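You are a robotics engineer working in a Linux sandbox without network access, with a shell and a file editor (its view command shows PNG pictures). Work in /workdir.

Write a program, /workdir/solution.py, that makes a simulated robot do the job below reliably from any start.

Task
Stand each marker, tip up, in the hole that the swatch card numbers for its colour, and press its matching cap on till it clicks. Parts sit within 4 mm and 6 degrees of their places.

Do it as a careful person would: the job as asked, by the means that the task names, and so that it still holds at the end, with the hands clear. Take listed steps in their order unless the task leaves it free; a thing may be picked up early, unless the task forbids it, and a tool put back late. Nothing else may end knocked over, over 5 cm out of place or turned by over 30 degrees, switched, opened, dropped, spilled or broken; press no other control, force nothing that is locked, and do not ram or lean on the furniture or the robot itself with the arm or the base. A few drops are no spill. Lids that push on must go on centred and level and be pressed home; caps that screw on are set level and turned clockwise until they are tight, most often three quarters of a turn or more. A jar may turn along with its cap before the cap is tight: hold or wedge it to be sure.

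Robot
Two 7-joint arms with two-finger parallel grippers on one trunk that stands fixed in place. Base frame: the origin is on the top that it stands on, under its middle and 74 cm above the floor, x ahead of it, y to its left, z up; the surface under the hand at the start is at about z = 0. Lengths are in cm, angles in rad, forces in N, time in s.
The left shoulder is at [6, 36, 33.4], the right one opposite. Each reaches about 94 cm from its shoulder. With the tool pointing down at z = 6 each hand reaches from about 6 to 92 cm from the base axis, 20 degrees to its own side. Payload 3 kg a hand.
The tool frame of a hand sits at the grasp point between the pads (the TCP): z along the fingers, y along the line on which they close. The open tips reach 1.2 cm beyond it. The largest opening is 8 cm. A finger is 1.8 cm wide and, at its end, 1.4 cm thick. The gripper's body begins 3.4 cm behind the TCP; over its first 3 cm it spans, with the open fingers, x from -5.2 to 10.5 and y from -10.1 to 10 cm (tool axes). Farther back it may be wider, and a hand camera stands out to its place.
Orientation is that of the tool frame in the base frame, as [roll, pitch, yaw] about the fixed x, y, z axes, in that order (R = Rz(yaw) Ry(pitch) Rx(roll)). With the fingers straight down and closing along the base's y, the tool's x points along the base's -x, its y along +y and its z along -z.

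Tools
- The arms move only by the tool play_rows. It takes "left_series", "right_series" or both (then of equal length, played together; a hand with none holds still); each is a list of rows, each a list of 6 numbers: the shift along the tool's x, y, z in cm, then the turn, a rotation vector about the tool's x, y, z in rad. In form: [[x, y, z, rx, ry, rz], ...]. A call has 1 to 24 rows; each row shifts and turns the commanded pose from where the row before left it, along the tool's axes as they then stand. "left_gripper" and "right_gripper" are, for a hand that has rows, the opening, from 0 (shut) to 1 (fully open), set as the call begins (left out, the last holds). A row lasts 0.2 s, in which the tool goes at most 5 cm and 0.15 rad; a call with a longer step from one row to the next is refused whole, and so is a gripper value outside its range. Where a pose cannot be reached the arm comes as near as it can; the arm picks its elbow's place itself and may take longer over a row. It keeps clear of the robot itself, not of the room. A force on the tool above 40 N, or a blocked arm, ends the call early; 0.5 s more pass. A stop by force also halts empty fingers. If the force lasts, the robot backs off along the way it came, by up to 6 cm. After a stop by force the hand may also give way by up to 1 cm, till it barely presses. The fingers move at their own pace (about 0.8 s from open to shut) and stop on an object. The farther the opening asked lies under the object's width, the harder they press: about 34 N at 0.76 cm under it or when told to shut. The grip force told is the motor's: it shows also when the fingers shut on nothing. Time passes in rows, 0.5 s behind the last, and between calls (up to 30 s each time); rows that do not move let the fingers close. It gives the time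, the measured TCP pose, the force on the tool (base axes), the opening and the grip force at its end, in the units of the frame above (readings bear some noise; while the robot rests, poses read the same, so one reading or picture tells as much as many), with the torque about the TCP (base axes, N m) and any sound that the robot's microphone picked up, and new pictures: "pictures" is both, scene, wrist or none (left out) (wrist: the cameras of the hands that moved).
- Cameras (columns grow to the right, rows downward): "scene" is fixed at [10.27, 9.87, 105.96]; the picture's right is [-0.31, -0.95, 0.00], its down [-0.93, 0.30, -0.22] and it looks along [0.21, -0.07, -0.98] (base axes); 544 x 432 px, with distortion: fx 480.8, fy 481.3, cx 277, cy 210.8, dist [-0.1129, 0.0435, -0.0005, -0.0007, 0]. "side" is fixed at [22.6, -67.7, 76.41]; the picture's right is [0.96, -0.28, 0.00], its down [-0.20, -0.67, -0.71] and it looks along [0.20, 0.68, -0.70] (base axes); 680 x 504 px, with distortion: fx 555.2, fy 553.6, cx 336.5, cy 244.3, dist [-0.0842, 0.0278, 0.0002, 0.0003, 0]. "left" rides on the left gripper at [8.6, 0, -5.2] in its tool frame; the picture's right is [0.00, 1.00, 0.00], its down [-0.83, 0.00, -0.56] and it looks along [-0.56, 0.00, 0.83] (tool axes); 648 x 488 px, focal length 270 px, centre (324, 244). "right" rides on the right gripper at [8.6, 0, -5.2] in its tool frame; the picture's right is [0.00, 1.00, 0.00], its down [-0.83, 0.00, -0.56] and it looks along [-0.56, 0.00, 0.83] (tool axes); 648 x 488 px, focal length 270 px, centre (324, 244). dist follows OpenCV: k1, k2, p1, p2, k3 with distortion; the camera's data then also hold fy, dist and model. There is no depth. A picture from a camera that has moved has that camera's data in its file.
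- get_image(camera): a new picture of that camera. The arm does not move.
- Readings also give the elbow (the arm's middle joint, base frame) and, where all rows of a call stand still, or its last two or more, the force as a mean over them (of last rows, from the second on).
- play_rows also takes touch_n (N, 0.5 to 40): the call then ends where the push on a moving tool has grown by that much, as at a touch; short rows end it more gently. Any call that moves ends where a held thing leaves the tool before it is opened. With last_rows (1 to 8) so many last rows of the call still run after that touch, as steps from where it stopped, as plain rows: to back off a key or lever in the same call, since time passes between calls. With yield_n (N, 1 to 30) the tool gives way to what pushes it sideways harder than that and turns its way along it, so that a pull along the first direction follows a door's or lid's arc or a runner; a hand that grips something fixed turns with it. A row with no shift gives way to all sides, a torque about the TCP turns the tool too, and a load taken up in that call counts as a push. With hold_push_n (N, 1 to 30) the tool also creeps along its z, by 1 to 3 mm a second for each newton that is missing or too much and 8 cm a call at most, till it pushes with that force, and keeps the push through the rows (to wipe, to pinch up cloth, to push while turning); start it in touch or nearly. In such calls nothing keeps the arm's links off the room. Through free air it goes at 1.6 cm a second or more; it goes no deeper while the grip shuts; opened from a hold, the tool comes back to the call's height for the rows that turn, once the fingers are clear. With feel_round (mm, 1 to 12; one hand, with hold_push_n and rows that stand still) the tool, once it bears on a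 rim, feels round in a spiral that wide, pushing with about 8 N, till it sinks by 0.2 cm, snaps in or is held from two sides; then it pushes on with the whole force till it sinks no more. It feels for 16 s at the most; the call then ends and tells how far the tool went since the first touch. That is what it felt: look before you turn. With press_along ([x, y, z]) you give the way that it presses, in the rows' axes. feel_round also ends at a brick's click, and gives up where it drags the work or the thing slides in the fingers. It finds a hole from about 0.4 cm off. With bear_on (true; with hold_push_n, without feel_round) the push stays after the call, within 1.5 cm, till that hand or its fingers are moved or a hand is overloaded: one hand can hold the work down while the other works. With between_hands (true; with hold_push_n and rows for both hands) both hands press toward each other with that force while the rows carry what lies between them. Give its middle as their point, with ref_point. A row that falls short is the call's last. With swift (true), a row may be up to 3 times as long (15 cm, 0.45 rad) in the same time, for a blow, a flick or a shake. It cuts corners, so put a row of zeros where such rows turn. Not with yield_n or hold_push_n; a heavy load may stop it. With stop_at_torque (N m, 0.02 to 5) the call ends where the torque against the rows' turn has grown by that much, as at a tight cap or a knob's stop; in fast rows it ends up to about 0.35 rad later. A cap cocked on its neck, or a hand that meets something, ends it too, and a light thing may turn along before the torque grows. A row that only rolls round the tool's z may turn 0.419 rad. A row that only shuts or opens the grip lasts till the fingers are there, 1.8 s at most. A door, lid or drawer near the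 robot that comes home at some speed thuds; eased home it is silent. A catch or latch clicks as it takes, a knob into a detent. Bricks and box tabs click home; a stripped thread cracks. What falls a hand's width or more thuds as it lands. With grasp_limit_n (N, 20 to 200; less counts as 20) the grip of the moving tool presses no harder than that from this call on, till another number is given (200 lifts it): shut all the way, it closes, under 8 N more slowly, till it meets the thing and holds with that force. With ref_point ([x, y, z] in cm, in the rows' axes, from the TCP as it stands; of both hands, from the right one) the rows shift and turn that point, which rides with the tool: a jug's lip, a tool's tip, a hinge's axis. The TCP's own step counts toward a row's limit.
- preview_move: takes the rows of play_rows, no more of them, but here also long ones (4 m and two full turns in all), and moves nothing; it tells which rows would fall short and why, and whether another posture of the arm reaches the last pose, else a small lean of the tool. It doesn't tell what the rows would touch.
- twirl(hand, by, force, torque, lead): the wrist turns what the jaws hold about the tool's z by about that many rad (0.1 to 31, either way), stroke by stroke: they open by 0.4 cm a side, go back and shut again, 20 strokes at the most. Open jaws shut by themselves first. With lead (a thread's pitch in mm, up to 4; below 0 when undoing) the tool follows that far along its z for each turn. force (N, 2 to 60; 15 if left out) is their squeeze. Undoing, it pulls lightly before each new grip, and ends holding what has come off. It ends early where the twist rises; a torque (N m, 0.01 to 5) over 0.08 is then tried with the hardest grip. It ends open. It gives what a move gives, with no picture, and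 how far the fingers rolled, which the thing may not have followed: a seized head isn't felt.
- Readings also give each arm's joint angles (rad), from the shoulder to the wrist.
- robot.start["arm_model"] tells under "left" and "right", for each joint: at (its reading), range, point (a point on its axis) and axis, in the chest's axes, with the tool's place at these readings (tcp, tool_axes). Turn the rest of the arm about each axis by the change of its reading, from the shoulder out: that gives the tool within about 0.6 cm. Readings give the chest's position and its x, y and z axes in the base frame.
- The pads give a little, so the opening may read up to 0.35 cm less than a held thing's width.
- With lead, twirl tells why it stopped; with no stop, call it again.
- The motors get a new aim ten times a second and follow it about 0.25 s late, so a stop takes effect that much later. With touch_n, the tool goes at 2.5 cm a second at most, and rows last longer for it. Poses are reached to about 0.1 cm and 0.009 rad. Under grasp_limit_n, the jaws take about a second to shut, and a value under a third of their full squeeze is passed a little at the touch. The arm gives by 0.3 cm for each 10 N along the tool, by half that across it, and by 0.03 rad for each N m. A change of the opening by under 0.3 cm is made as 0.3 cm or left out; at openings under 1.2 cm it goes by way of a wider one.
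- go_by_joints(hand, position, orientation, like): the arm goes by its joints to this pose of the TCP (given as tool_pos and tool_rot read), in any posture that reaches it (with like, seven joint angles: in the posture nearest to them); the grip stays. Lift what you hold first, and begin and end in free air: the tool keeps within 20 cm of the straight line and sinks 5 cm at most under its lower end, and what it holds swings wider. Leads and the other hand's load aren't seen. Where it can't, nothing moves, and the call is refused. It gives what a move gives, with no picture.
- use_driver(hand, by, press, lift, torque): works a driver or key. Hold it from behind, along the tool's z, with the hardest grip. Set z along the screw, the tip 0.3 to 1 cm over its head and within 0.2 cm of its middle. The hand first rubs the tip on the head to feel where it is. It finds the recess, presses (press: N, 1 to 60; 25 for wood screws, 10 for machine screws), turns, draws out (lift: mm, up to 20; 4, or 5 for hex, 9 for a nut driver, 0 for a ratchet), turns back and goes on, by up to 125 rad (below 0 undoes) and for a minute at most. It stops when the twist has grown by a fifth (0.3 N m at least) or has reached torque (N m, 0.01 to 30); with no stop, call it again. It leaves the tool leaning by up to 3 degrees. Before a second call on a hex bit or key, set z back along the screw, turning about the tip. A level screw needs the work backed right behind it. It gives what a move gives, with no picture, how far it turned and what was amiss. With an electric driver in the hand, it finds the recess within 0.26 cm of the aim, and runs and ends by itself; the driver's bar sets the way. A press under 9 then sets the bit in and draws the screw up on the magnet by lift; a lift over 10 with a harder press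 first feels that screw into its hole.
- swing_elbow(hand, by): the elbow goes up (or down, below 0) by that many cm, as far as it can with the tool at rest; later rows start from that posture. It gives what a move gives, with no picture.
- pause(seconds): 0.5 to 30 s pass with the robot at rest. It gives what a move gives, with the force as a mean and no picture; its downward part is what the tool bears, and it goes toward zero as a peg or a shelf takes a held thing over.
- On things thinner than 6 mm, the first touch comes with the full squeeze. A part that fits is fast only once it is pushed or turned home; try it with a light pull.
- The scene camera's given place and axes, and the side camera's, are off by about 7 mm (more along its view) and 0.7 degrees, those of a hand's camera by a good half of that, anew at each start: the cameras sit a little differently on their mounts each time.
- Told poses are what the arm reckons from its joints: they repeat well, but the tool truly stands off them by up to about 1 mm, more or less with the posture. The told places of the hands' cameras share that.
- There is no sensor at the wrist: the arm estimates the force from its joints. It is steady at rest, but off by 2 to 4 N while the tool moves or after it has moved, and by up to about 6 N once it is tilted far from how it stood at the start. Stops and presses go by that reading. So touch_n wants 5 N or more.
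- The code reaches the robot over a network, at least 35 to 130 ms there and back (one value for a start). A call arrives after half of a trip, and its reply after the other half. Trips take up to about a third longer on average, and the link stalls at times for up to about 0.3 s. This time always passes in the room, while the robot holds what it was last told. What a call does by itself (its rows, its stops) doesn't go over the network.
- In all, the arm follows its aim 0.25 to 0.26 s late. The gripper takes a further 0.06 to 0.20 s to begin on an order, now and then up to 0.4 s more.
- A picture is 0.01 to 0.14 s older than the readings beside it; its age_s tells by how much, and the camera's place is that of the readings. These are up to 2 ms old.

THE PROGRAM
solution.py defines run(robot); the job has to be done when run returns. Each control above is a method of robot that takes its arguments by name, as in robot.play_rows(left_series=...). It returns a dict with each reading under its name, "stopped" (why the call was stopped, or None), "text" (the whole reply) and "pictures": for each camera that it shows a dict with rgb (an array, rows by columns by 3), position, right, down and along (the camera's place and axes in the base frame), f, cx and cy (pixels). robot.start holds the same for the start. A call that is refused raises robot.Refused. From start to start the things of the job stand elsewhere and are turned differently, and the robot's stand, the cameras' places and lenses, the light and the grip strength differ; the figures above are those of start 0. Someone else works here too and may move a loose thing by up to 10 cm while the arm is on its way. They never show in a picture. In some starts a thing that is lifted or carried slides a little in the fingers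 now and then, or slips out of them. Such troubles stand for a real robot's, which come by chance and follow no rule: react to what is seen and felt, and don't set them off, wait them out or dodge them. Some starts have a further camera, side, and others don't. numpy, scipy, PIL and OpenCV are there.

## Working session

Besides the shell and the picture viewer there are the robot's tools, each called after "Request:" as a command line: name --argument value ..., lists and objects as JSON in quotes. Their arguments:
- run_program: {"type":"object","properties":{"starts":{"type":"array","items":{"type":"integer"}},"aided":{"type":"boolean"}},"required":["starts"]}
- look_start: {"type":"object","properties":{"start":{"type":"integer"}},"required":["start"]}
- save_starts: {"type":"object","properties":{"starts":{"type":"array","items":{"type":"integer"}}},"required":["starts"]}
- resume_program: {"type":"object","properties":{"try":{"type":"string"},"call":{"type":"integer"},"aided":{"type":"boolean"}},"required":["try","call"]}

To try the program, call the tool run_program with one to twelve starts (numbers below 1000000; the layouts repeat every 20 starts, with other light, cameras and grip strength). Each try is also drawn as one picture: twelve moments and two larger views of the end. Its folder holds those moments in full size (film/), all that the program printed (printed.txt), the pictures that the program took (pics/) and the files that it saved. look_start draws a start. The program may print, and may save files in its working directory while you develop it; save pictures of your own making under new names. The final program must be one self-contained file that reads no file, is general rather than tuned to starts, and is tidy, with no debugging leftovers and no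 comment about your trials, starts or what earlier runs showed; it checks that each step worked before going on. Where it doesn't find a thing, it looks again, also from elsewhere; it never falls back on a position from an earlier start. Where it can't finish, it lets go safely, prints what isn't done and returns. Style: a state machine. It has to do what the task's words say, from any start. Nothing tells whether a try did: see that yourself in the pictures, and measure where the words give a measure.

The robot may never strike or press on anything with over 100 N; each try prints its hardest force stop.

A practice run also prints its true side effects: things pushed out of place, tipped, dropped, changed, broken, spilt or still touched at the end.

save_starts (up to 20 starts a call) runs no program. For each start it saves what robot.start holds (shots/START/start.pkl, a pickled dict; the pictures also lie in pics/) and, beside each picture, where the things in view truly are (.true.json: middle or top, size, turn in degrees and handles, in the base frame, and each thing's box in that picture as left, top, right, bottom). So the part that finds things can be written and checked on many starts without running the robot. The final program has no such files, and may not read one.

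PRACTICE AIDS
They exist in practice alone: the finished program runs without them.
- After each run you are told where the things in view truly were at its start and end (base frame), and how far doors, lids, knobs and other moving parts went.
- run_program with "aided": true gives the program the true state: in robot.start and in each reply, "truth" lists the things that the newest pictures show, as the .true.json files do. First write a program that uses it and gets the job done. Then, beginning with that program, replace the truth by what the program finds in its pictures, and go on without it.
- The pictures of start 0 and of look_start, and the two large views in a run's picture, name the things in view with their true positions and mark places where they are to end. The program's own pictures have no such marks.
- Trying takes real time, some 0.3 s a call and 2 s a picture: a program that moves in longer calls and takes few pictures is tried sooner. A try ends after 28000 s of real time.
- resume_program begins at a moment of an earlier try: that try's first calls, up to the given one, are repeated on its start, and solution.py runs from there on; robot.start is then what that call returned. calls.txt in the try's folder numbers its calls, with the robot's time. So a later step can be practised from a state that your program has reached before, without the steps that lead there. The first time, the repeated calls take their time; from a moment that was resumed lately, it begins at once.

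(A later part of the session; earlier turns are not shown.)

```bash
cd /workdir && cat src/d_parts.py src/g_find.py
```

```text
# ---------------------------------------------------------------- markers and caps in pictures

LAMP_TINT = np.array([1.06, 1.0, 0.94])     # how much warmer the light may be in one place than in another


class Colour(namedtuple("Colour", "hue saturation leeway")):
    @classmethod
    def of(cls, rgb):
        """A swatch's colour. Its hue has as much leeway as a lamp could turn it by, but keeps clear of wood."""
        (hue, tinted), (saturation, _) = hue_and_saturation(np.array([rgb, rgb * LAMP_TINT]))
        return cls(hue, saturation, np.clip(abs(hue_gap(hue, WOOD_HUE)) - 17, 0, abs(hue_gap(tinted, hue))))

    def match(self, rgb, spread=8.5):
        """From 0 to 1: how well these pixels fit the colour."""
        hue, saturation = hue_and_saturation(rgb)
        near = np.exp(-(np.maximum(np.abs(hue_gap(hue, self.hue)) - self.leeway, 0) / spread) ** 4)
        return near * ramp(saturation, 0.4 * self.saturation, 0.68 * self.saturation)

    def as_seen(self, rgb):
        """The colour as these pixels of a part show it, since shade tints it."""
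        own = rgb[self.match(rgb, 26) > 0.5]
        if len(own) < 3:
            return self
        hue, saturation = hue_and_saturation(own)
        return Colour(self.hue + np.median(hue_gap(hue, self.hue)), np.median(saturation), 0.0)


def neutral(rgb):
    return 1 - ramp(hue_and_saturation(rgb)[1], 0.14, 0.28)


class Axis(namedtuple("Axis", "end way")):
    """Where a part is: the end that goes down (a marker's tail, a cap's mouth) and the way to its other end."""

    def at(self, station):
        return self.end + np.asarray(station)[..., None] * self.way

    def in_frame(self, pos, rot):
        return Axis((self.end - pos) @ rot, self.way @ rot)

    def from_frame(self, pos, rot):
        return Axis(pos + rot @ self.end, rot @ self.way)


# sides: (station, radius, kind of edge, section) along the outline.  rims: (station, radius, kind, +1 where it
# faces the far end).  skin, white, around: (station, sideways) of spots that show its colour, are white, are off it.
Shape = namedtuple("Shape", "name length radius profile sides rims skin white around anchor turn_step")
PAINT, WHITE, STEP = range(3)
SECTIONS = 3


def marker_shape(hidden=0.0):
    """A marker, without what lies below the hidden station."""
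    profile = np.array([(0, 0.45), (0.2, 0.58), (2.95, 0.58), (3.0, 0.66), (10.7, 0.66), (10.75, 0.48), (12.1, 0.48),
                        (12.95, 0.32), (13.0, 0.24), (14.3, 0.04)])
    stations = [*np.arange(0.4, 2.8, 0.3), *np.arange(3.4, 10.5, 0.7), *np.arange(11.0, 12.9, 0.3), 13.25, 13.5, 13.75]
    sides = [(s, np.interp(s, *profile.T), PAINT, np.searchsorted((3, 10.7), s)) for s in stations]
    rims = [(0.0, 0.45, PAINT, -1), (2.97, 0.6, STEP, -1), (10.72, 0.6, STEP, 1), (12.95, 0.29, STEP, 1)]
    skin = [*product((0.4, 1.0, 1.7, 2.4), (-0.35, 0, 0.35)), *product((11.1, 11.7, 12.3), (-0.2, 0.2)), (12.7, 0)]
    around = [*product((0.5, 2, 4, 7, 10), (-1.15, 1.15)), *product((13.2, 13.7), (-0.65, 0.65)),
              *product((-0.5, -0.9, 14.8), (-0.3, 0.3))]
    sides, rims, skin, around = ([spot for spot in spots if not hidden or spot[0] > hidden] for spots in (sides, rims, skin, around))
    return Shape("marker", 14.3, 0.62, profile, np.array(sides), rims, np.array(skin), None, np.array(around), 1.5, 3.0)


def cap_shape():
    profile = np.array([(0, 0.7), (4.6, 0.7)])
    sides = [(s, 0.7, WHITE, 0) for s in np.arange(0.25, 1.6, 0.25)] + [(s, 0.7, PAINT, 1) for s in np.arange(2.1, 4.4, 0.25)]
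    rims = [(0.0, 0.69, WHITE, -1), (1.8, 0.7, PAINT, -1), (4.57, 0.55, PAINT, 1)]
    skin = [*product((2.2, 2.7, 3.2, 3.7, 4.2), (-0.4, 0, 0.4))]
    white = [*product((0.4, 0.9, 1.4), (-0.35, 0, 0.35))]
    around = [*product((2.2, 3.2, 4.2), (-1.15, 1.15)), *product((5.15, 5.5), (-0.3, 0.3))]
    return Shape("cap", 4.6, 0.7, profile, np.array(sides), rims, np.array(skin), np.array(white), np.array(around), 3.2, 10.0)


MARKER, MARKER_IN_HOLE, CAP = marker_shape(), marker_shape(HOLE_DEPTH + 1), cap_shape()


def look_at(view, spots, ends, ways):
    """The colours at these spots of a shape, for each of its axes, and which of them the view shows."""
    ends, ways = np.atleast_2d(ends), np.atleast_2d(ways)
    sideways = unit(np.cross(ways, view.eye - ends))
    uv = view.project(ends[:, None] + spots[:, :1] * ways[:, None] + spots[:, 1:] * sideways[:, None])
    return sample(view.rgb, uv), sample(view.unblocked, uv)


def likeness(view, shape, colour, ends, ways):
    """From 0 to 1 for each of these axes: how much the picture looks as if the part were there."""
    def mean(values, seen, unseen):
        return ((values * seen).sum(axis=1) + 0.2 * unseen * (1 - seen).sum(axis=1)) / (0.8 * seen + 0.2).sum(axis=1)

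    skin, skin_seen = look_at(view, shape.skin, ends, ways)
    around, around_seen = look_at(view, shape.around, ends, ways)
    score = mean(colour.match(skin), skin_seen, 0) * (1 - mean(colour.match(around), around_seen, 0.3)) ** 2
    if shape.white is not None:
        white, white_seen = look_at(view, shape.white, ends, ways)
        shade = np.median(skin.min(axis=-1), axis=1)[:, None] + 15
        bright = ramp(white.mean(axis=-1), shade, 1.35 * np.maximum(shade, np.median(around.mean(axis=-1), axis=1)[:, None]))
        score *= 0.1 + 0.9 * mean(neutral(white) * (0.4 + 0.6 * bright), white_seen, 0)
    return score


def search_picture(view, shape, colour, grid):
    """The best guess at a lying part whose coloured end is at one of these points: (likeness, axis)."""
    seeds = grid[(colour.match(view.colours(grid)) > 0.5) & view.shows(grid)]
    if not len(seeds):
        return 0.0, None
    seeds = seeds[::1 + len(seeds) // 400]
    ways = np.tile(direction(np.arange(0, 360, shape.turn_step)), (len(seeds), 1))
    ends = np.repeat(seeds, len(ways) // len(seeds), axis=0) - shape.anchor * ways
    scores = likeness(view, shape, colour, ends, ways)
    best = scores.argmax()
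    return scores[best], Axis(ends[best], ways[best])


def outline(view, shape, axis):
    """The edges that a part shows: stations, offsets from its axis, kinds, sections and outward normals in the picture."""
    to_eye = view.eye - axis.end
    eye_station = to_eye @ axis.way
    facing = to_eye - eye_station * axis.way
    distance, facing = max(np.linalg.norm(facing), 1.0), unit(facing)
    beside = np.cross(axis.way, facing)
    edges = []
    for (station, radius, kind, section), side in product(shape.sides, (1, -1)):
        lean = radius / distance
        offset = radius * (lean * facing + side * np.sqrt(1 - lean ** 2) * beside)
        edges.append((station, offset, kind, int(section), axis.way, side * beside))
    for (station, radius, kind, faces), angle in product(shape.rims, np.radians([-45, -22, 0, 22, 45])):
        end_on = kind == PAINT and min(station, shape.length - station) < 0.2 and (eye_station - station) * faces > 0
        front = -facing if end_on else facing
        offset = radius * (np.cos(angle) * front + np.sin(angle) * beside)
        edges.append((station, offset, kind, -1, np.cos(angle) * beside - np.sin(angle) * front, faces * axis.way))
    stations, offsets, kinds, sections, tangents, outwards = map(np.array, zip(*edges))
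    points = axis.at(stations) + offsets
    uv = view.project(points)
    normals = unit(view.project(points + 0.01 * tangents) - uv)[:, ::-1] * [1, -1]
    normals *= np.sign(((view.project(points + 0.01 * outwards) - uv) * normals).sum(axis=1))[:, None]
    seen = view.shows(points)
    return stations[seen], offsets[seen], kinds[seen], sections[seen], normals[seen]


def palette(view, shape, colour, axis):
    """A part's colour in this view, and the brightness of its white band."""
    skin, seen = look_at(view, shape.skin, *axis)
    white = 255.0 if shape.white is None else np.quantile(look_at(view, shape.white, *axis)[0].mean(axis=-1), 0.6)
    return colour.as_seen(skin[seen > 0.5]), white + 1


def trace_edges(view, colour, white, uv, normals, kinds, reach):
    """Look along each normal for the edge that belongs there: its place and a weight from 0 to 1."""
    steps = np.arange(-reach - 4, reach + 4.1, 0.5)
    line = uv[:, None] + steps[:, None] * normals[:, None]
    along = normals[:, None, ::-1] * [1, -1]
    rgb = sum(sample(view.rgb, line + k * along) for k in (-1.2, 0, 1.2)) / 3
    tone = np.sqrt(rgb + 4)
    change = np.linalg.norm(tone[:, 2:] - tone[:, :-2], axis=-1)[:, 7:-7]
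    light = rgb.mean(axis=-1) / white
    band = (1 - ramp(hue_and_saturation(rgb)[1], 0.22, 0.36)) * ramp(light, 0.5, 0.7) * ramp(light, 1.7, 1.4)
    own = np.where((kinds == WHITE)[:, None], band, colour.match(rgb, 11))
    own = cv2.blur(own.astype(np.float32), (5, 1))
    inside, outside = np.maximum(own[:, 3:-13], own[:, :-16]), own[:, 13:-3]
    jump = np.abs(np.log((light[:, :-16] + 0.02) / (light[:, 16:] + 0.02)))
    gate = np.choose(kinds.astype(int)[:, None], [np.maximum(inside - outside, 0), inside, inside * ramp(jump, 0.95, 0.7)])
    score = change * gate * np.exp(-0.5 * (steps[8:-8] / (reach + 1)) ** 2)
    rows, best = np.arange(len(uv)), score[:, 1:-1].argmax(axis=1) + 1
    for _ in range(2):
        best = np.clip(best + np.argmax([change[rows, best + k] for k in (-1, 0, 1)], axis=0) - 1, 1, change.shape[1] - 2)
    before, peak, after = (change[rows, best + k] for k in (-1, 0, 1))
    fine = np.clip(0.5 * (after - before) / np.maximum(2 * peak - before - after, 1e-3), -0.5, 0.5)
    return uv + (steps[8:-8][best] + 0.5 * fine)[:, None] * normals, ramp(score.max(axis=1), 0.1, 0.6)


def fit_outline(views, shape, colour, axis, beliefs, doubt):
    """Fit a part's outline to the views, from a guess that is within doubt cm.

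    A belief (station, way, value, tolerance) says where a point of its axis lies along some way.
    Gives the axis and the share of the outline that the pictures bear out.
    """
    support, extras = 0.0, 3 + SECTIONS
    for share in (1.0, 0.6, 0.3, 0.12, 0.0, 0.0):
        traces = []
        for view in views:
            stations, offsets, kinds, sections, normals = outline(view, shape, axis)
            if len(stations) < 6:
                continue
            scale = view.focal / np.linalg.norm(axis.at(shape.length / 2) - view.eye)
            uv, reach = view.project(axis.at(stations) + offsets), np.ceil(2 + share * doubt * scale)
            found, weights = trace_edges(view, *palette(view, shape, colour, axis), uv, normals, kinds, reach)
            # Each view may sit a little off, and blur, facets and gleams make its edges look a little wide or narrow.
            biases = np.column_stack([normals, kinds != STEP, sections[:, None] == np.arange(SECTIONS)])
            biases *= [*[0.04 * scale if len(views) > 1 else 0.01] * 2, 0.35, *[0.04 * scale] * SECTIONS]
            traces.append((view, stations, offsets, normals, found, biases, weights, kinds))
        if not traces:
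            return axis, 0.0
        start = axis
        swings = np.linalg.svd(start.way[None])[2][1:]

        def moved(x):
            return Axis(start.end + x[:3], unit(start.way + x[3:5] @ swings / shape.length))

        def errors(x):
            trial = moved(x)
            misses = [((view.project(trial.at(stations) + offsets) - found) * normals).sum(axis=1) + biases @ extra
                      for (view, stations, offsets, normals, found, biases, *_), extra in zip(traces, x[5:].reshape(-1, extras))]
            doubts = [(trial.at(station) @ way - value) / tolerance for station, way, value, tolerance in beliefs]
            return np.concatenate([*misses, x[:5] / 20, x[5:], doubts])

        x = np.zeros(5 + extras * len(traces))
        strength, kinds = (np.concatenate([trace[i] for trace in traces]) for i in (6, 7))
        error, count = errors(x), len(strength)
        slopes = np.array([errors(x + step) - error for step in 1e-3 * np.eye(len(x))]).T / 1e-3
        for spread in np.geomspace(1.5 * reach - 2, 0.8, 8):
            weights = np.ones(len(error))
            weights[:count] = np.sqrt(strength) / (1 + (error[:count] / spread) ** 2) / 0.9
            x -= np.linalg.lstsq(slopes * weights[:, None], error * weights, rcond=None)[0]
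            error = errors(x)
        axis = moved(x)
        borne_out = np.minimum(2 * strength, 1) * (np.abs(error[:count]) < 1.3)
        support = float(np.average(borne_out, weights=np.where(kinds == STEP, 0.3, 1)))
    return axis, support


# ---------------------------------------------------------------- keeping track of the parts

WELL_SUPPORTED = 0.55
FULL_LEAN = 1.05            # how far the tip of a marker is off when it leans in its hole

# flat: it is known to lie level on the surface under it.  stereo: it was seen from two sides.
Sighting = namedtuple("Sighting", "axis support flat stereo")


def in_sight(view, shape, axis):
    return view.shows(axis.at(np.linspace(0, shape.length, 5))).mean() > 0.9 and view.steepness(axis.end) > 0.55


def behind(view, points, part):
    """Which of these points the view sees in line with a part."""
    ends = view.project(part.axis.at(np.array([-0.3, part.shape.length + 0.3])))
    offsets, span = view.project(points) - ends[0], ends[1] - ends[0]
    shares = np.clip(offsets @ span / max(span @ span, 1), 0, 1)
    width = 1.1 * view.focal / np.linalg.norm(part.axis.at(part.shape.length) - view.eye)
    return np.linalg.norm(offsets - shares[..., None] * span, axis=-1) < width


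def unclaimed(place, part, view, points):
    """Which of these points could show the part's colour because it is there, and for no other reason."""
    free = view.shows(points) & (view.steepness(points) > 0.55) & ~on_card(place.card, view, points)
    return free & ~behind(view, points, part.marker) if part.marker and part.marker.axis else free


def level_guesses(place, part, views):
    """Where the part may be lying, going by single views; the likeliest first."""
    low, high = (place.level(z, 0.35).reshape(-1, 3) for z in (place.mat_z + 0.8, place.middle[2] + 0.7))
    grid = np.concatenate([low, high[place.beyond(place.block, high) < 2]])
    found = [search_picture(view, part.shape, part.colour, grid[unclaimed(place, part, view, grid)]) for view in views]
    return [axis for score, axis in sorted(found, key=lambda guess: -guess[0])[:3] if score > 0.3]


def sloping_guesses(place, part, views):
    """Where the part may be leaning or standing on end, going by where the views agree on its colour."""
    shape, cell = part.shape, 0.4
    flat = place.level(place.table_z, cell).reshape(-1, 3)
    points = np.concatenate([flat + height * UP for height in np.arange(0.4, 10.5, cell)])
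    votes = np.zeros(len(points))
    for view in views:
        coloured = np.nonzero(sample(part.colour.match(view.rgb, 12).astype(np.float32), view.project(points)) > 0.5)[0]
        votes[coloured] += unclaimed(place, part, view, points[coloured])
    points = points[votes >= max(2, votes.max() - (len(views) > 2))]
    if len(points) < 4:
        return []
    crowds = cKDTree(points).query_ball_point(points, 0.6 * shape.length)
    points = points[max(crowds, key=len)]
    middle = points.mean(axis=0)
    if shape is MARKER:
        way = np.linalg.svd(points - middle, full_matrices=False)[2][0]
        middle = middle + np.quantile((points - middle) @ way, [0.02, 0.98]).mean() * way
        return [Axis(middle - shape.length / 2 * way, way)]
    slopes = np.radians(np.arange(-90, 91, 15.0))[:, None, None]
    ways = (np.cos(slopes) * direction(np.arange(0, 360, 15.0)) + np.sin(slopes) * UP).reshape(-1, 3)
    ends = middle - shape.anchor * ways
    scores = sum(likeness(view, shape, part.colour, ends, ways) for view in views)
    return [Axis(ends[i], ways[i]) for i in np.argsort(-scores)[:2]]


def flat_height(place, shape, axis):
    """The height of a part's axis if it lies flat about here; None where it can't."""
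    line = axis.at(np.linspace(0, shape.length, 5))
    if place.beyond(place.block, line[2]) < 0:
        surface = place.middle[2]
    elif place.beyond(place.mat, line[2]) < -0.3:
        on_rails = shape is MARKER and line[2, 2] - shape.radius > place.mat_z + RAIL_HEIGHT / 2
        surface = place.mat_z + on_rails * RAIL_HEIGHT
    elif place.beyond(place.mat, line).min() > 0.4:
        surface = place.table_z
    else:
        return None
    near = np.abs(line[:, 2] - surface - shape.radius).max() < (0.5 if shape is MARKER else 1.5)
    return surface + shape.radius if near else None


def sight(place, part, views, axis):
    """Fit a loose part from a rough guess. A slope hardly shows in pictures, so flat is preferred where it fits."""
    shape, ends = part.shape, np.array([0, part.shape.length])
    for doubt, least in ((1.2, 0.0), (0.4, 0.3)):
        showing = [view for view in views if in_sight(view, shape, axis)
                   and likeness(view, shape, part.colour, *axis)[0] >= least]
        showing = sorted(showing, key=lambda view: np.linalg.norm(view.eye - axis.end))[:4]
        if not showing:
            return Sighting(axis, 0.0, False, False)
        heights = [(station, UP, axis.at(station)[2], 1.0) for station in ends]
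        axis, support = fit_outline(showing, shape, part.colour, axis, heights, doubt)
    rays = unit(np.array([view.eye for view in showing]) - axis.end)
    stereo, height = (rays @ rays.T).min() < np.cos(np.radians(14)), flat_height(place, shape, axis)
    if height is not None:
        heights = [(station, UP, height, 0.02) for station in ends]
        flat, flat_support = fit_outline(showing, shape, part.colour, axis, heights, 0.3)
        if flat_support > support - 0.15:
            return Sighting(flat, flat_support, True, stereo)
    return Sighting(axis, support, False, stereo)


def merit(sighting):
    return sighting.support + 0.15 * sighting.stereo + 0.05 * sighting.flat


def sight_either_way(place, part, views, axis):
    """A marker fits fairly well the wrong way round, a little shifted, so both ways are tried."""
    sightings = [sight(place, part, views, axis)]
    for shift in (0, -1.4, 1.4) if part.shape is MARKER and sightings[0].support > 0.25 else ():
        first = sightings[0].axis
        sightings.append(sight(place, part, views, Axis(first.at(MARKER.length + shift), -first.way)))
    return max(sightings, key=merit)


def locate(place, part, views, any_slope=False):
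    """Look for a loose part in these views, and bring its place up to date if it shows."""
    sightings = [sight_either_way(place, part, views, part.axis)] if part.axis else []
    for guesses in (level_guesses, sloping_guesses)[:1 + any_slope]:
        if not any(sighting.support > 0.7 and sighting.stereo for sighting in sightings):
            sightings += [sight_either_way(place, part, views, guess) for guess in guesses(place, part, views)]
    best = max((sighting for sighting in sightings if sighting.support > WELL_SUPPORTED), key=merit, default=None)
    if best is None or (part.sure and part.flat and part.shift(part.axis, best.axis) < 0.8):
        return
    if best.stereo or not part.sure:
        part.axis, part.flat, part.sure = best.axis, best.flat, best.stereo


def fit_resting(part, view):
    """A closer look at a part that should lie as before: (axis, support)."""
    heights = [(station, UP, part.axis.at(station)[2], 0.02) for station in (0, part.shape.length)]
    return fit_outline([view], part.shape, part.colour, part.axis, heights, 0.6)


def fit_standing(part, views, seat):
    """A marker in its hole, or the cap on it, given where it belongs: (axis, support).

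    It stands upright or leans against the hole's side. A lean towards the camera shows only in two views.
    """
    shape, foot = (MARKER_IN_HOLE, 0.0) if part.shape is MARKER else (CAP, -CAP_SEAT)
    toward = direction(heading_of(views[-1].eye - seat.end))
    across, mouth = np.cross(UP, toward), foot + HOLE_DEPTH

    def fit(views, at_mouth, at_foot):
        beliefs = [(station, way, seat.at(station) @ way, tolerance) for station, way, tolerance in (
            (foot, UP, 0.5), (mouth, toward, at_mouth), (mouth, across, 0.08), (foot, toward, at_foot), (foot, across, 0.15))]
        return fit_outline(views, shape, part.colour, seat, beliefs, 0.9)

    if len(views) > 1:
        axis, support = fit(views, 0.08, 0.15)
        ahead, aside = (axis.at(shape.length) - seat.end) @ np.array([toward, across]).T
        if abs(ahead) > (0.38 if part.nudged else 0.7):
            ahead = np.sign(ahead) * np.sqrt(max(FULL_LEAN ** 2 - aside ** 2, 0.15))
            return Axis(axis.end, unit(seat.at(shape.length) + ahead * toward + aside * across - axis.end)), support
    return fit(views[-1:], 0.04, 0.02)


def fit_held(part, view, grip, margin):
    """Where a part is in the fingers: (grip, support). It has slid or swung only if that fits better by this margin."""
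    shape, sideways = part.shape, view.tool_rot[:, 1]
    axis, pinch = grip.from_frame(view.tool_pos, view.tool_rot), -grip.end @ grip.way
    across = np.cross(axis.way, sideways)

    def swung(stations, swings):
        ways = np.multiply.outer(np.cos(swings), axis.way) + np.multiply.outer(np.sin(swings), across)
        return Axis(axis.at(pinch) - np.asarray(stations)[..., None] * ways, ways)

    def fit(station, swing, slack):
        start, far = swung(station, swing), station - 100
        beliefs = [(station, sideways, view.tool_pos @ sideways, 0.1), (far, sideways, view.tool_pos @ sideways, 1.5),
                   (station, across, start.at(station) @ across, 0.05 * slack), (far, across, start.at(far) @ across, 2 * slack ** 2),
                   (station, axis.way, start.at(station) @ axis.way, 0.3 * slack)]
        found, support = fit_outline([view], shape, part.colour, start, beliefs, 0.5)
        return found.in_frame(view.tool_pos, view.tool_rot), support

    stayed, support = fit(pinch, 0.0, 1)
    fits, colour = [], palette(view, shape, part.colour, axis)[0]
    stations = np.arange(0.4, shape.length + 0.5, 0.1)
    for swing in np.radians(np.arange(-24, 25, 6 if shape is MARKER else 12)) if support + margin < 1 else ():
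        scores = likeness(view, shape, colour, *swung(stations, np.full(len(stations), swing)))
        fits.append(fit(stations[(scores - 0.02 * np.abs(stations - pinch)).argmax()], swing, 3))
    return max([(stayed, support), *fits], key=lambda fit: fit[1] + margin * (fit[0] is stayed))
```

```bash
cd /workdir && cat src/f_plan.py
```

```text
# ---------------------------------------------------------------- planning

# Half of the hand as boxes in the tool frame: body, plug, camera, its stalk, wrist and its bulge.
HAND_BOXES = [((-2.15, 0, -10.5), (2.15, 10.5, -3.25)), ((-5.4, 0, -8.3), (-2, 2.1, -4.2)),
              ((7.0, 0, -8.6), (11.1, 1.6, -4.6)), ((2, 0, -10.2), (8.2, 0.8, -6.8)),
              ((-4.8, 0, -28), (4.8, 4.8, -10.8)), ((-3.4, 0, -16.7), (3.4, 10, -11.3))]
FOREARM_RADIUS = 5.5
ARMS_APART = 17.5           # between the middle lines of the two arms; nearer, the robot refuses to go on
PLENTY = 3.0                # clearance beyond which more is no better
COMFORTABLE = 0.55
TIGHTEST = 0.12
HOVER = 6.5                 # above a grasp, for the last look
JOINT_LEEWAY = np.array([0.2, 0.2, 0.2, 0.08, 0.3, 0.2, 0.3])
WRIST_BEND = 0.15           # rad; with less, two of the wrist's axes line up
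RELEASE_GAP = 0.45          # between each finger and a part that has been let go
CAP_SEAT = 10.75            # the station on a marker that its cap's mouth comes down to
NOSE = 12.95                # and the one below its felt that the mouth may catch on
STEEP = 0.8                 # the sine of the slope from which a part counts as standing on end
LEVEL = 0.12                # and up to which a cap can be taken by its ends
REACH_ACROSS = 22.0         # how far an arm works beyond the middle of the block
CLEAR_OF_TRUNK = 27.0       # how far ahead a raised hand stays
# Headings and tilts of the hand for looking at something.
FROM_ABOVE = ((145, 8), (215, 8), (180, 32), (180, -8), (90, 15), (270, 15), (120, -8), (240, -8), (180, 52))
FROM_BEYOND = ((35, -15), (-35, -15), (10, -10), (-60, -15), (60, -15))
SIDES = {-1: 0, 1: 0}       # which way the camera faces costs nothing when a part is only to be moved

# grip: where the part will be in the tool frame.  width: what the shut fingers should read.
Grasp = namedtuple("Grasp", "arm pose opening grip width")


class Part:
    """A marker or a cap, and what is known of it."""

    def __init__(self, shape, colour, hole, marker=None):
        self.shape, self.colour, self.hole, self.marker = shape, colour, hole, marker
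        self.axis = None
        self.sure = False       # its place is known well enough to reach for it
        self.flat = False       # known to lie level
        self.home = False       # standing in its hole, or pressed on its marker
        self.clicked = False
        self.nudged = False     # a cap has missed it, so it may well be leaning
        self.judged = None      # the axis for which can_wait was worked out
        self.can_wait = True
        self.tries = 0
        self.failures = []      # (grasp, distance): grasps like it within that distance are not tried again

    def failed_with(self, grasp):
        return any(grasp.arm is old.arm and np.linalg.norm(grasp.pose.pos - old.pose.pos) < distance
                   and abs(grasp.pose.az - old.pose.az) < 8 and abs(grasp.pose.tilt - old.pose.tilt) < 10
                   for old, distance in self.failures)

    def shift(self, axis, other):
        """How far its ends would move at most from one axis to another."""
        ends = np.array([0, self.shape.length])
        return np.linalg.norm(axis.at(ends) - other.at(ends), axis=1).max()

    def points(self, axis=None):
        """Points on its surface."""
        axis = axis or self.axis
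        stations = np.linspace(0, self.shape.length, int(self.shape.length / 0.45) + 1)
        ring = direction(np.arange(0, 360, 45.0))[:, :2] @ np.linalg.svd(axis.way[None])[2][1:]
        radii = np.interp(stations, *self.shape.profile.T)
        return (axis.at(stations)[:, None] + radii[:, None, None] * ring).reshape(-1, 3)


def box_gap(local, boxes):
    """The least distance from points in the tool frame to boxes that stand for both of its halves."""
    x, y, z = local[:, 0], np.abs(local[:, 1]), local[:, 2]
    least = PLENTY ** 2
    for low, high in boxes:
        near = np.nonzero((z > low[2] - PLENTY) & (z < high[2] + PLENTY) & (y < high[1] + PLENTY))[0]
        squares = sum(np.maximum(np.maximum(a - v[near], v[near] - b), 0) ** 2 for v, a, b in zip((x, y, z), low, high))
        least = squares.min(initial=least)
    return float(np.sqrt(least))


@cache
def hand_model(opening):
    """The fingers as boxes, with the space between their tips, and all corners of the hand."""
    (low, high), *roots = finger_boxes(opening)
    fingers = [((low[0], 0, low[2]), high), *roots]
    half = np.concatenate([box_corners(*box) for box in fingers + HAND_BOXES])
    return fingers, np.concatenate([half, half * [1, -1, 1]])


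def line_gap(points, start, end):
    span = end - start
    shares = np.clip((points - start) @ span / (span @ span), 0, 1)
    return np.linalg.norm(points - start - shares[:, None] * span, axis=1).min()


def finger_reach(lean):
    """How far the fingertips reach below the TCP when they lean by this much."""
    return 1.2 * np.cos(np.radians(lean)) + 0.9 * abs(np.sin(np.radians(lean)))


def grasp_across(part, axis, station, lean, bite, gap, skew=0.0, side=-1):
    """Fingers on either side of a lying part, bite cm below its axis; the camera is towards its end on this side."""
    toward = side * axis.way
    above = axis.at(station) + (finger_reach(lean) - bite) * unit(UP - axis.way[2] * axis.way)
    pose = Pose(above, heading_of(toward), lean + np.degrees(np.arcsin(toward[2])))
    width = 2 * part.shape.radius
    opening = 1.4 / np.cos(np.radians(skew)) + 2 * abs(np.tan(np.radians(skew))) + 2 * gap
    return Grasp(None, pose._replace(az=pose.az + skew), opening, axis.in_frame(pose.pos, pose.rot), width)


def grasp_by_ends(axis, lean, shift, gap, side, skew=0.0):
    """Fingers on the two ends of a lying cap, shift cm off its middle."""
    az = heading_of(axis.way) + 90 * side + skew
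    pose = Pose(axis.at(CAP.length / 2) + (finger_reach(lean) - 0.55) * UP + shift * direction(az), az, lean)
    span = np.abs(direction(skew)) @ [CAP.length, 2 * CAP.radius, 0]
    return Grasp(None, pose, span + 2 * gap, axis.in_frame(pose.pos, pose.rot), CAP.length)


def end_cover(grasp):
    """How far the pads reach onto the end of a cap that they cover less."""
    ends = grasp.grip.at(np.array([0, CAP.length]))
    return CAP.radius - np.linalg.norm(np.maximum(np.abs(ends[:, ::2]) - [0.9, 1.2], 0), axis=1).max()


def grasp_on_end(part, axis, az, tilt, gap):
    """Fingers on either side of a part that stands on end, a third of the way down."""
    pose = Pose(axis.at(part.shape.length * (0.5 + np.sign(axis.way[2]) / 6)), az, tilt)
    return Grasp(None, pose, 1.4 + 2 * gap, axis.in_frame(pose.pos, pose.rot), 2 * part.shape.radius)


def choices(make, **options):
    """(cost, thing) for each mix of the options, cheapest first. An option maps its values to their costs."""
    mixes = sorted(product(*(option.items() for option in options.values())), key=lambda mix: sum(c for _, c in mix))
    for mix in mixes:
        yield sum(cost for _, cost in mix), make(**{name: value for name, (value, _) in zip(options, mix)})


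def working_grasps(part, axis):
    """Grasps from which the hand can swing the part upright, with the camera looking at its lower end."""
    if part.shape is MARKER:
        return choices(partial(grasp_across, part, axis), lean={40: 0, 45: 0.1, 33: 0.15, 26: 0.4},
                       station={8.4: 0, 9.4: 0.15, 10.3: 0.2, 10.7: 0.3, 7.4: 0.4},
                       bite={0.9: 0, 0.7: 0.1, 0.48: 0.3}, gap={0.7: 0, 0.4: 0.25})
    return choices(partial(grasp_across, part, axis), lean={38: 0, 32: 0.08, 45: 0.12, 25: 0.3},
                   station={3.3: 0, 3.7: 0.05, 2.8: 0.15}, bite={0.55: 0, 0.42: 0.25}, gap={0.55: 0, 0.3: 0.25},
                   skew={0: 0, -10: 0.35, 10: 0.35})


def moving_grasps(part, axis):
    """Grasps that will do to lay a part down elsewhere."""
    if abs(axis.way[2]) > STEEP:
        return choices(partial(grasp_on_end, part, axis), az={az: abs(az - 180) / 300 for az in range(0, 360, 30)},
                       tilt={55: 0, 45: 0.2, 35: 0.5}, gap={0.7: 0, 0.35: 0.25})
    length, leans = part.shape.length, {0: 0, -15: 0.05, 15: 0.05, 25: 0.12, -25: 0.15, 32: 0.18, 42: 0.3, 48: 0.45}
    across = choices(partial(grasp_across, part, axis), lean=leans, side=SIDES, bite={0.53: 0, 0.38: 0.3},
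                     station={0.5 * length: 0, 0.27 * length: 0.15, 0.7 * length: 0.15}, gap={0.55: 0, 0.3: 0.25},
                     skew={0: 0, -18: 0.3, 18: 0.3, -35: 0.6, 35: 0.6})
    if part.shape is MARKER or abs(axis.way[2]) > LEVEL:
        return across
    by_ends = choices(partial(grasp_by_ends, axis), lean=leans, side=SIDES,
                      shift={0: 0.2, -0.45: 0.45, 0.45: 0.45, -0.75: 0.9, 0.75: 0.9}, gap={0.6: 0, 0.3: 0.25})
    return merge(across, by_ends, key=lambda choice: choice[0])


def awkward_grasps(part, axis):
    """Pinches of a part's very end, or of a cap's rims, for one that has rolled against something."""
    if abs(axis.way[2]) > STEEP:
        return ()
    length, leans = part.shape.length, {lean: abs(lean) / 150 for lean in range(-32, 49, 4)}
    stations = {0.6: 0.3, 0.85 * length: 0.3} | ({0.15: 0.8, length - 0.15: 0.8} if part.shape is CAP else {})
    at_end = choices(partial(grasp_across, part, axis, bite=0.42, gap=0.3), lean=leans, side=SIDES, station=stations,
                     skew={0: 0, -10: 0.3, 10: 0.3})
    if part.shape is MARKER or abs(axis.way[2]) > LEVEL:
        return at_end
    by_rims = choices(partial(grasp_by_ends, axis, gap=0.3), lean=leans, side=SIDES,
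                      shift={shift: abs(shift) / 2 for shift in np.arange(-1.5, 1.6, 0.125)},
                      skew={skew: abs(skew) / 50 for skew in range(-20, 21, 10)})
    return merge(at_end, (choice for choice in by_rims if end_cover(choice[1]) > 0.35), key=lambda choice: choice[0])


def cheapest(candidates, room, accept, least=TIGHTEST):
    """What accept makes of the best candidate that it takes; tight room counts as a cost."""
    waiting = []
    for count, (cost, thing) in enumerate(chain(candidates, [(np.inf, None)])):
        while waiting and waiting[0][0] <= cost:
            result = accept(heappop(waiting)[2])
            if result is not None:
                return result
        gap = room(thing) if thing is not None else 0.0
        if gap >= least:
            heappush(waiting, (cost + 2.5 * max(COMFORTABLE - gap, 0), count, thing))
    return None


def upright_pose(grip, end, az):
    """The pose that holds a part upright with its lower end there."""
    tilt = np.degrees(np.arctan2(grip.way[0], -grip.way[2]))
    return Pose(end - tool_frame(az, tilt) @ grip.end, az, tilt)


def lying_pose(grip, axis, length):
    """The pose that lays a held part along this level axis, as nearly as the hand may lean."""
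    middle, by_ends = grip.at(length / 2), abs(grip.way[1]) > 0.7
    slope = -middle[0] / middle[2] if by_ends else grip.way[2] / grip.way[0]
    tilt = np.clip(np.degrees(np.arctan(slope)), -25, 30 if by_ends else 48)
    way = tool_frame(0, tilt) @ grip.way
    az = heading_of(axis.way) - heading_of(way)
    return Pose(axis.end - tool_frame(az, tilt) @ grip.end, az, tilt).raised(max(-way[2], 0) * length)


def laid_level(part, axis, z):
    """Where a part comes to lie, at this height, if it is let go at axis."""
    way, half = direction(heading_of(axis.way)), part.shape.length / 2
    return Axis(axis.at(half) * [1, 1, 0] + z * UP - half * way, way)


def parking(arm, place):
    """Where an arm waits while the other works."""
    beside = 40 if place is None else min(46, 47 + arm.side * place.middle[1])
    return Pose(np.array([40, arm.side * beside, 36.0]), arm.mirrored(110), 0.0)


class Planner:
    """Finds grasps, places and ways that keep clear of the work place and the parts."""

    def __init__(self, place, arms, parts):
        self.place, self.arms, self.parts = place, arms, parts
        self.rests = []         # where markers lay when they were taken
        self.snags = []         # points where the fingers met something that the map lacks
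        self.idle = {}          # for each side, points along its arm when that is parked
        for arm in arms:
            arm.elbow_limit = max(arm.elbow_limit, (arm.side * place.mat[:, 1]).max() + ROOM_BESIDE_MAT - 9)
            links = arm.links(arm.posture(parking(arm, place)))
            self.idle[arm.side] = np.linspace(links[:, 0], links[:, 1], 8).reshape(-1, 3)

    def seat(self, part):
        """Where a part belongs."""
        foot = self.place.holes[part.hole] - HOLE_DEPTH * UP
        return Axis(foot + (CAP_SEAT * UP if part.shape is CAP else 0), UP)

    def seated(self, part, axis):
        """Whether this is where the part belongs."""
        return axis is not None and part.shift(axis, self.seat(part)) < 1.5

    def turn(self, part):
        """When a part is due: the near row's markers, their caps, the far row's markers, their caps."""
        far = (self.place.holes[part.hole] - self.place.middle) @ self.place.axes[0] > 0
        return 2 * int(far) + (part.shape is CAP)

    def obstacles(self, *without, turn=0):
        """Points on everything but these parts, as it is now or will be by a later turn."""
        clouds = [self.place.points, *self.snags]
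        for part in self.parts:
            axis = self.seat(part) if self.turn(part) < turn and not part.home else part.axis
            if axis is not None and part not in without:
                clouds.append(part.points(axis))
        return np.concatenate(clouds)

    def room(self, pose, opening, cloud, held=None):
        """The least clearance of the hand, and of what it holds (the ends of its axis, in the tool frame)."""
        rot = pose.rot
        fingers, corners = hand_model(round(opening, 1))
        corners = pose.pos + corners @ rot.T
        height = (corners[:, 2] - self.place.floor(corners)).min()
        if height < 0.1 or self.place.walls(corners).min() < 0:
            return 0.0
        local = (cloud - pose.pos) @ rot
        local = local[(np.abs(local[:, 1]) < 14) & (np.abs(local[:, 0] - 3) < 12)] if held is None else local
        gap = min(box_gap(local, fingers + HAND_BOXES), height + 0.45)
        return gap if held is None else min(gap, line_gap(local, *held) - 0.7)

    def reach(self, arm, pose, cloud):
        """The pose as this arm takes it, or None where it can't or its wrist has no room."""
        pose = arm.wound(pose)
        joints = arm.posture(pose) if arm.side * (self.place.middle[1] - pose.pos[1]) < REACH_ACROSS else None
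        if joints is None or (arm.leeway(joints) < JOINT_LEEWAY).any() or joints[5] < WRIST_BEND:
            return None
        return pose if self.arm_room(arm, joints, cloud) > 1.5 else None

    def arm_room(self, arm, joints, cloud):
        """The clearance of the forearm from the room, and of the whole arm from the other one, which is parked."""
        links = arm.links(joints)
        free = min(*(line_gap(cloud, *link) for link in links[:4]), self.place.walls(links[:4, 1]).min())
        apart = min(line_gap(self.idle[-arm.side], *link) for link in links)
        return min(free - FOREARM_RADIUS, apart - ARMS_APART)

    def nearest_arms(self, point):
        return sorted(self.arms, key=lambda arm: arm.side * (self.place.middle[1] - point[1]))

    def levers(self, part, axis, grasp):
        """Whether fingers that are set askew would swivel the part against a fixture as they shut."""
        radius, swivelled = part.shape.radius, grasp.grip.from_frame(grasp.pose.pos, grasp.pose.rot)
        core = np.array([radius, part.shape.length - radius])
        before, after = (line_gap(self.place.points, *line.at(core)) for line in (axis, swivelled))
        return after < min(before, radius) - 0.2

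    def find_grasp(self, part, axis, candidates, cloud, usable, least=TIGHTEST):
        """The best of these grasps that an arm can reach and for which usable(grasp) holds."""
        own = part.points(axis)
        cloud = cloud[np.linalg.norm(cloud - axis.end, axis=1) < 42]
        reachable, heights = {}, (0, HOVER, 16) if least > TIGHTEST else (0, HOVER)

        def room(grasp):
            gap = self.room(grasp.pose, grasp.opening, cloud)
            return gap and min(gap, box_gap((own - grasp.pose.pos) @ grasp.pose.rot, HAND_BOXES))

        def accept(grasp):
            if self.levers(part, axis, grasp):
                return None
            for arm in self.nearest_arms(axis.end):
                key = arm, round(grasp.pose.az), round(grasp.pose.tilt)
                if key not in reachable:
                    reachable[key] = all(self.reach(arm, grasp.pose.raised(z), cloud) for z in heights)
                taken = grasp._replace(arm=arm, pose=arm.wound(grasp.pose))
                if reachable[key] and not part.failed_with(taken) and usable(taken):
                    return taken
            return None

        return cheapest(candidates, room, accept, least)

    def seating(self, part, arm, grip, cloud):
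        """The pose in which this arm holds the part where it belongs, or None."""
        end, opening = self.seat(part).end, 2 * (part.shape.radius + RELEASE_GAP)
        turns = {0: 0, -15: 0.1, 15: 0.1, -30: 0.2, 30: 0.2, -50: 0.4, 50: 0.4, -90: 0.8, 90: 0.8, 180: 1.0}
        return cheapest(choices(lambda az: upright_pose(grip, end, az), az=turns),
                        lambda pose: self.room(pose, opening, cloud),
                        lambda pose: self.reach(arm, pose.raised(7), cloud) and self.reach(arm, pose, cloud), 0.25)

    def working_grasp(self, part, axis=None, turn=0, least=TIGHTEST):
        """A grasp from which the part can go straight to where it belongs, or None."""
        axis = axis or part.axis
        at_seat = self.obstacles(part, part.marker, turn=turn)
        at_seat = at_seat[np.linalg.norm(at_seat - self.place.middle, axis=1) < 36]
        seatable = {}

        def usable(grasp):
            key = grasp.arm, *np.round(grasp.grip.end, 1)
            if key not in seatable:
                seatable[key] = self.seating(part, grasp.arm, grasp.grip, at_seat) is not None
            return seatable[key]

        return self.find_grasp(part, axis, working_grasps(part, axis), self.obstacles(part, turn=turn), usable, least)

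    def moving_grasp(self, part, turn=0, least=TIGHTEST, grasps=moving_grasps):
        """A grasp with which the part can be laid down in a better place, or None."""
        spots = {}

        def usable(grasp):
            key = grasp.arm, *np.round(grasp.grip.way, 1)
            if key not in spots and len(spots) < 16:
                spots[key] = next(self.lay_bys(part, grasp.arm, grasp.grip, grasp.width, turn), None)
            return spots.get(key) is not None

        return self.find_grasp(part, part.axis, grasps(part, part.axis), self.obstacles(part, turn=turn), usable, least)

    def can_wait(self, cap):
        """Whether there will still be room to take this cap when its turn comes."""
        turn = self.turn(cap)
        if cap.judged is None or np.linalg.norm(cap.judged.end - cap.axis.end) > 0.4:
            cap.judged = cap.axis
            cap.can_wait = bool(cap.flat and self.working_grasp(cap, turn=turn, least=0.4) or self.moving_grasp(cap, turn, 0.45))
        return cap.can_wait

    def free_spots(self, part, cloud):
        """Axes along which the part could lie, the handiest first: on the mat, or for a marker also on the rails."""
        place, shape = self.place, part.shape
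        things = cKDTree(cloud[place.beyond(place.mat, cloud) < -0.3, :2])
        grid = place.level(place.mat_z + shape.radius, 1.2).reshape(-1, 3)
        off = (grid - place.middle) @ place.axes.T
        spots = []
        for heading, cost in {0: 0, 45: 1, -45: 1, 90: 1.5, -90: 1.5}.items():
            way = direction(heading)
            line = grid[:, None] + np.linspace(-0.5, 0.5, 7)[:, None] * shape.length * way
            on_mat = np.nonzero(place.beyond(place.mat, line).max(axis=1) < -1)[0]
            space = things.query(line[on_mat, :, :2])[0].min(axis=1) - shape.radius
            costs = cost + np.abs(off[on_mat, 0] - 12) / 5 + np.abs(grid[on_mat, 1] - part.axis.end[1]) / 30
            spots += [(c + max(3 - s, 0), Axis(ends[0], way)) for c, s, ends in zip(costs, space, line[on_mat]) if s > 1.3]
        for axis in self.rests if shape is MARKER else ():
            above = cloud[cloud[:, 2] > axis.end[2] - 0.3]
            if line_gap(above, *axis.at(np.array([0, shape.length]))) > 2.5 and part.shift(part.axis, axis) > 2:
                spots += [(2 + abs(along), Axis(axis.at(along), axis.way)) for along in (0, -1.2, 1.2)]
        return [axis for _, axis in sorted(spots, key=lambda spot: spot[0])]

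    def lay_bys(self, part, arm, grip, width, turn=0):
        """(pose, axis) that lay the held part on a free spot where it is easy to take, the best first."""
        now, due = self.obstacles(part, turn=turn), self.obstacles(part, turn=self.turn(part))
        tried = []
        for axis in self.free_spots(part, now):
            if any(part.shift(axis, other) < 3.5 for other in tried):
                continue
            pose, usual = lying_pose(grip, axis, part.shape.length), next(working_grasps(part, axis))[1]
            if (self.room(usual.pose.raised(0.8), usual.opening, due) < 0.7
                    or self.room(pose, width + 0.15 + 2 * RELEASE_GAP, now) < 0.4):
                continue
            tried.append(axis)
            if all(self.reach(arm, pose.raised(z), now) for z in (0, 12)):
                if self.working_grasp(part, axis, self.turn(part), 0.45 if part.shape is CAP else 0.35):
                    yield arm.wound(pose), axis
            if len(tried) > 40:
                return

    def viewpoints(self, target, distance, angles):
        """(arm, pose) for views of target from these sides."""
        cloud = self.obstacles()
        for az, tilt in angles:
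            for arm, farther in product(self.nearest_arms(target), (0, 8)):
                pose = viewing_pose(target, az, tilt, distance + farther, 8)
                pose = pose.shifted([max(CLEAR_OF_TRUNK - pose.pos[0], 0), 0, 0])
                pose = self.room(pose, FULL_OPENING, cloud) > 2 and self.reach(arm, pose, cloud)
                if pose:
                    yield arm, pose
                    break

    def route(self, arm, goal, cloud, held, opening):
        """Corners of a way up, across and down to goal, with the way across as low as is safe; or None.

        The arm cannot rise straight close to its shoulder, nor high at full stretch, so the way may also slant.
        """
        start, outwards = arm.pose, self.place.axes[0]
        joints = arm.posture(start)

        def steps(corners):
            return [pose for a, b in zip(corners, corners[1:]) for pose in a.line_to(b, 2.5, 0.15)]

        def clear(corners, least):
            return all(self.room(pose, opening, cloud, held) > least for pose in steps(corners))

        for slants, detour, dip in product(((0, 0), (10, 0), (0, 10), (10, 10)), (None, 13, 19), (0, 16)):
            attempts = 0
            for z in max(start.pos[2], goal.pos[2]) + np.arange(-dip, 0 if dip else 32, 4):
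                first, last = (pose.at_height(max(z, pose.pos[2])).shifted(slant * outwards)
                               for pose, slant in zip((start, goal), slants))
                across = [first, last]
                if detour:
                    via = first.towards(last, 0.5)
                    short = max((self.place.middle - via.pos) @ outwards + detour, 0)
                    across.insert(1, via.shifted(short * outwards)._replace(tilt=0.0))
                slanted = [leg for leg, slant in zip(([start, first], [last, goal]), slants) if slant]
                if clear(across, 2.0) and all(clear(leg, 0.8) for leg in slanted):
                    poses = steps([start, *across, goal])
                    postures = arm.track(arm.joints if joints is None else joints, poses, True)
                    if len(postures) == len(poses) and all(self.arm_room(arm, p, cloud) > 0.7 for p in postures[2:]):
                        return across
                    attempts += 1
                    if attempts == 3:
                        break
        return None
```

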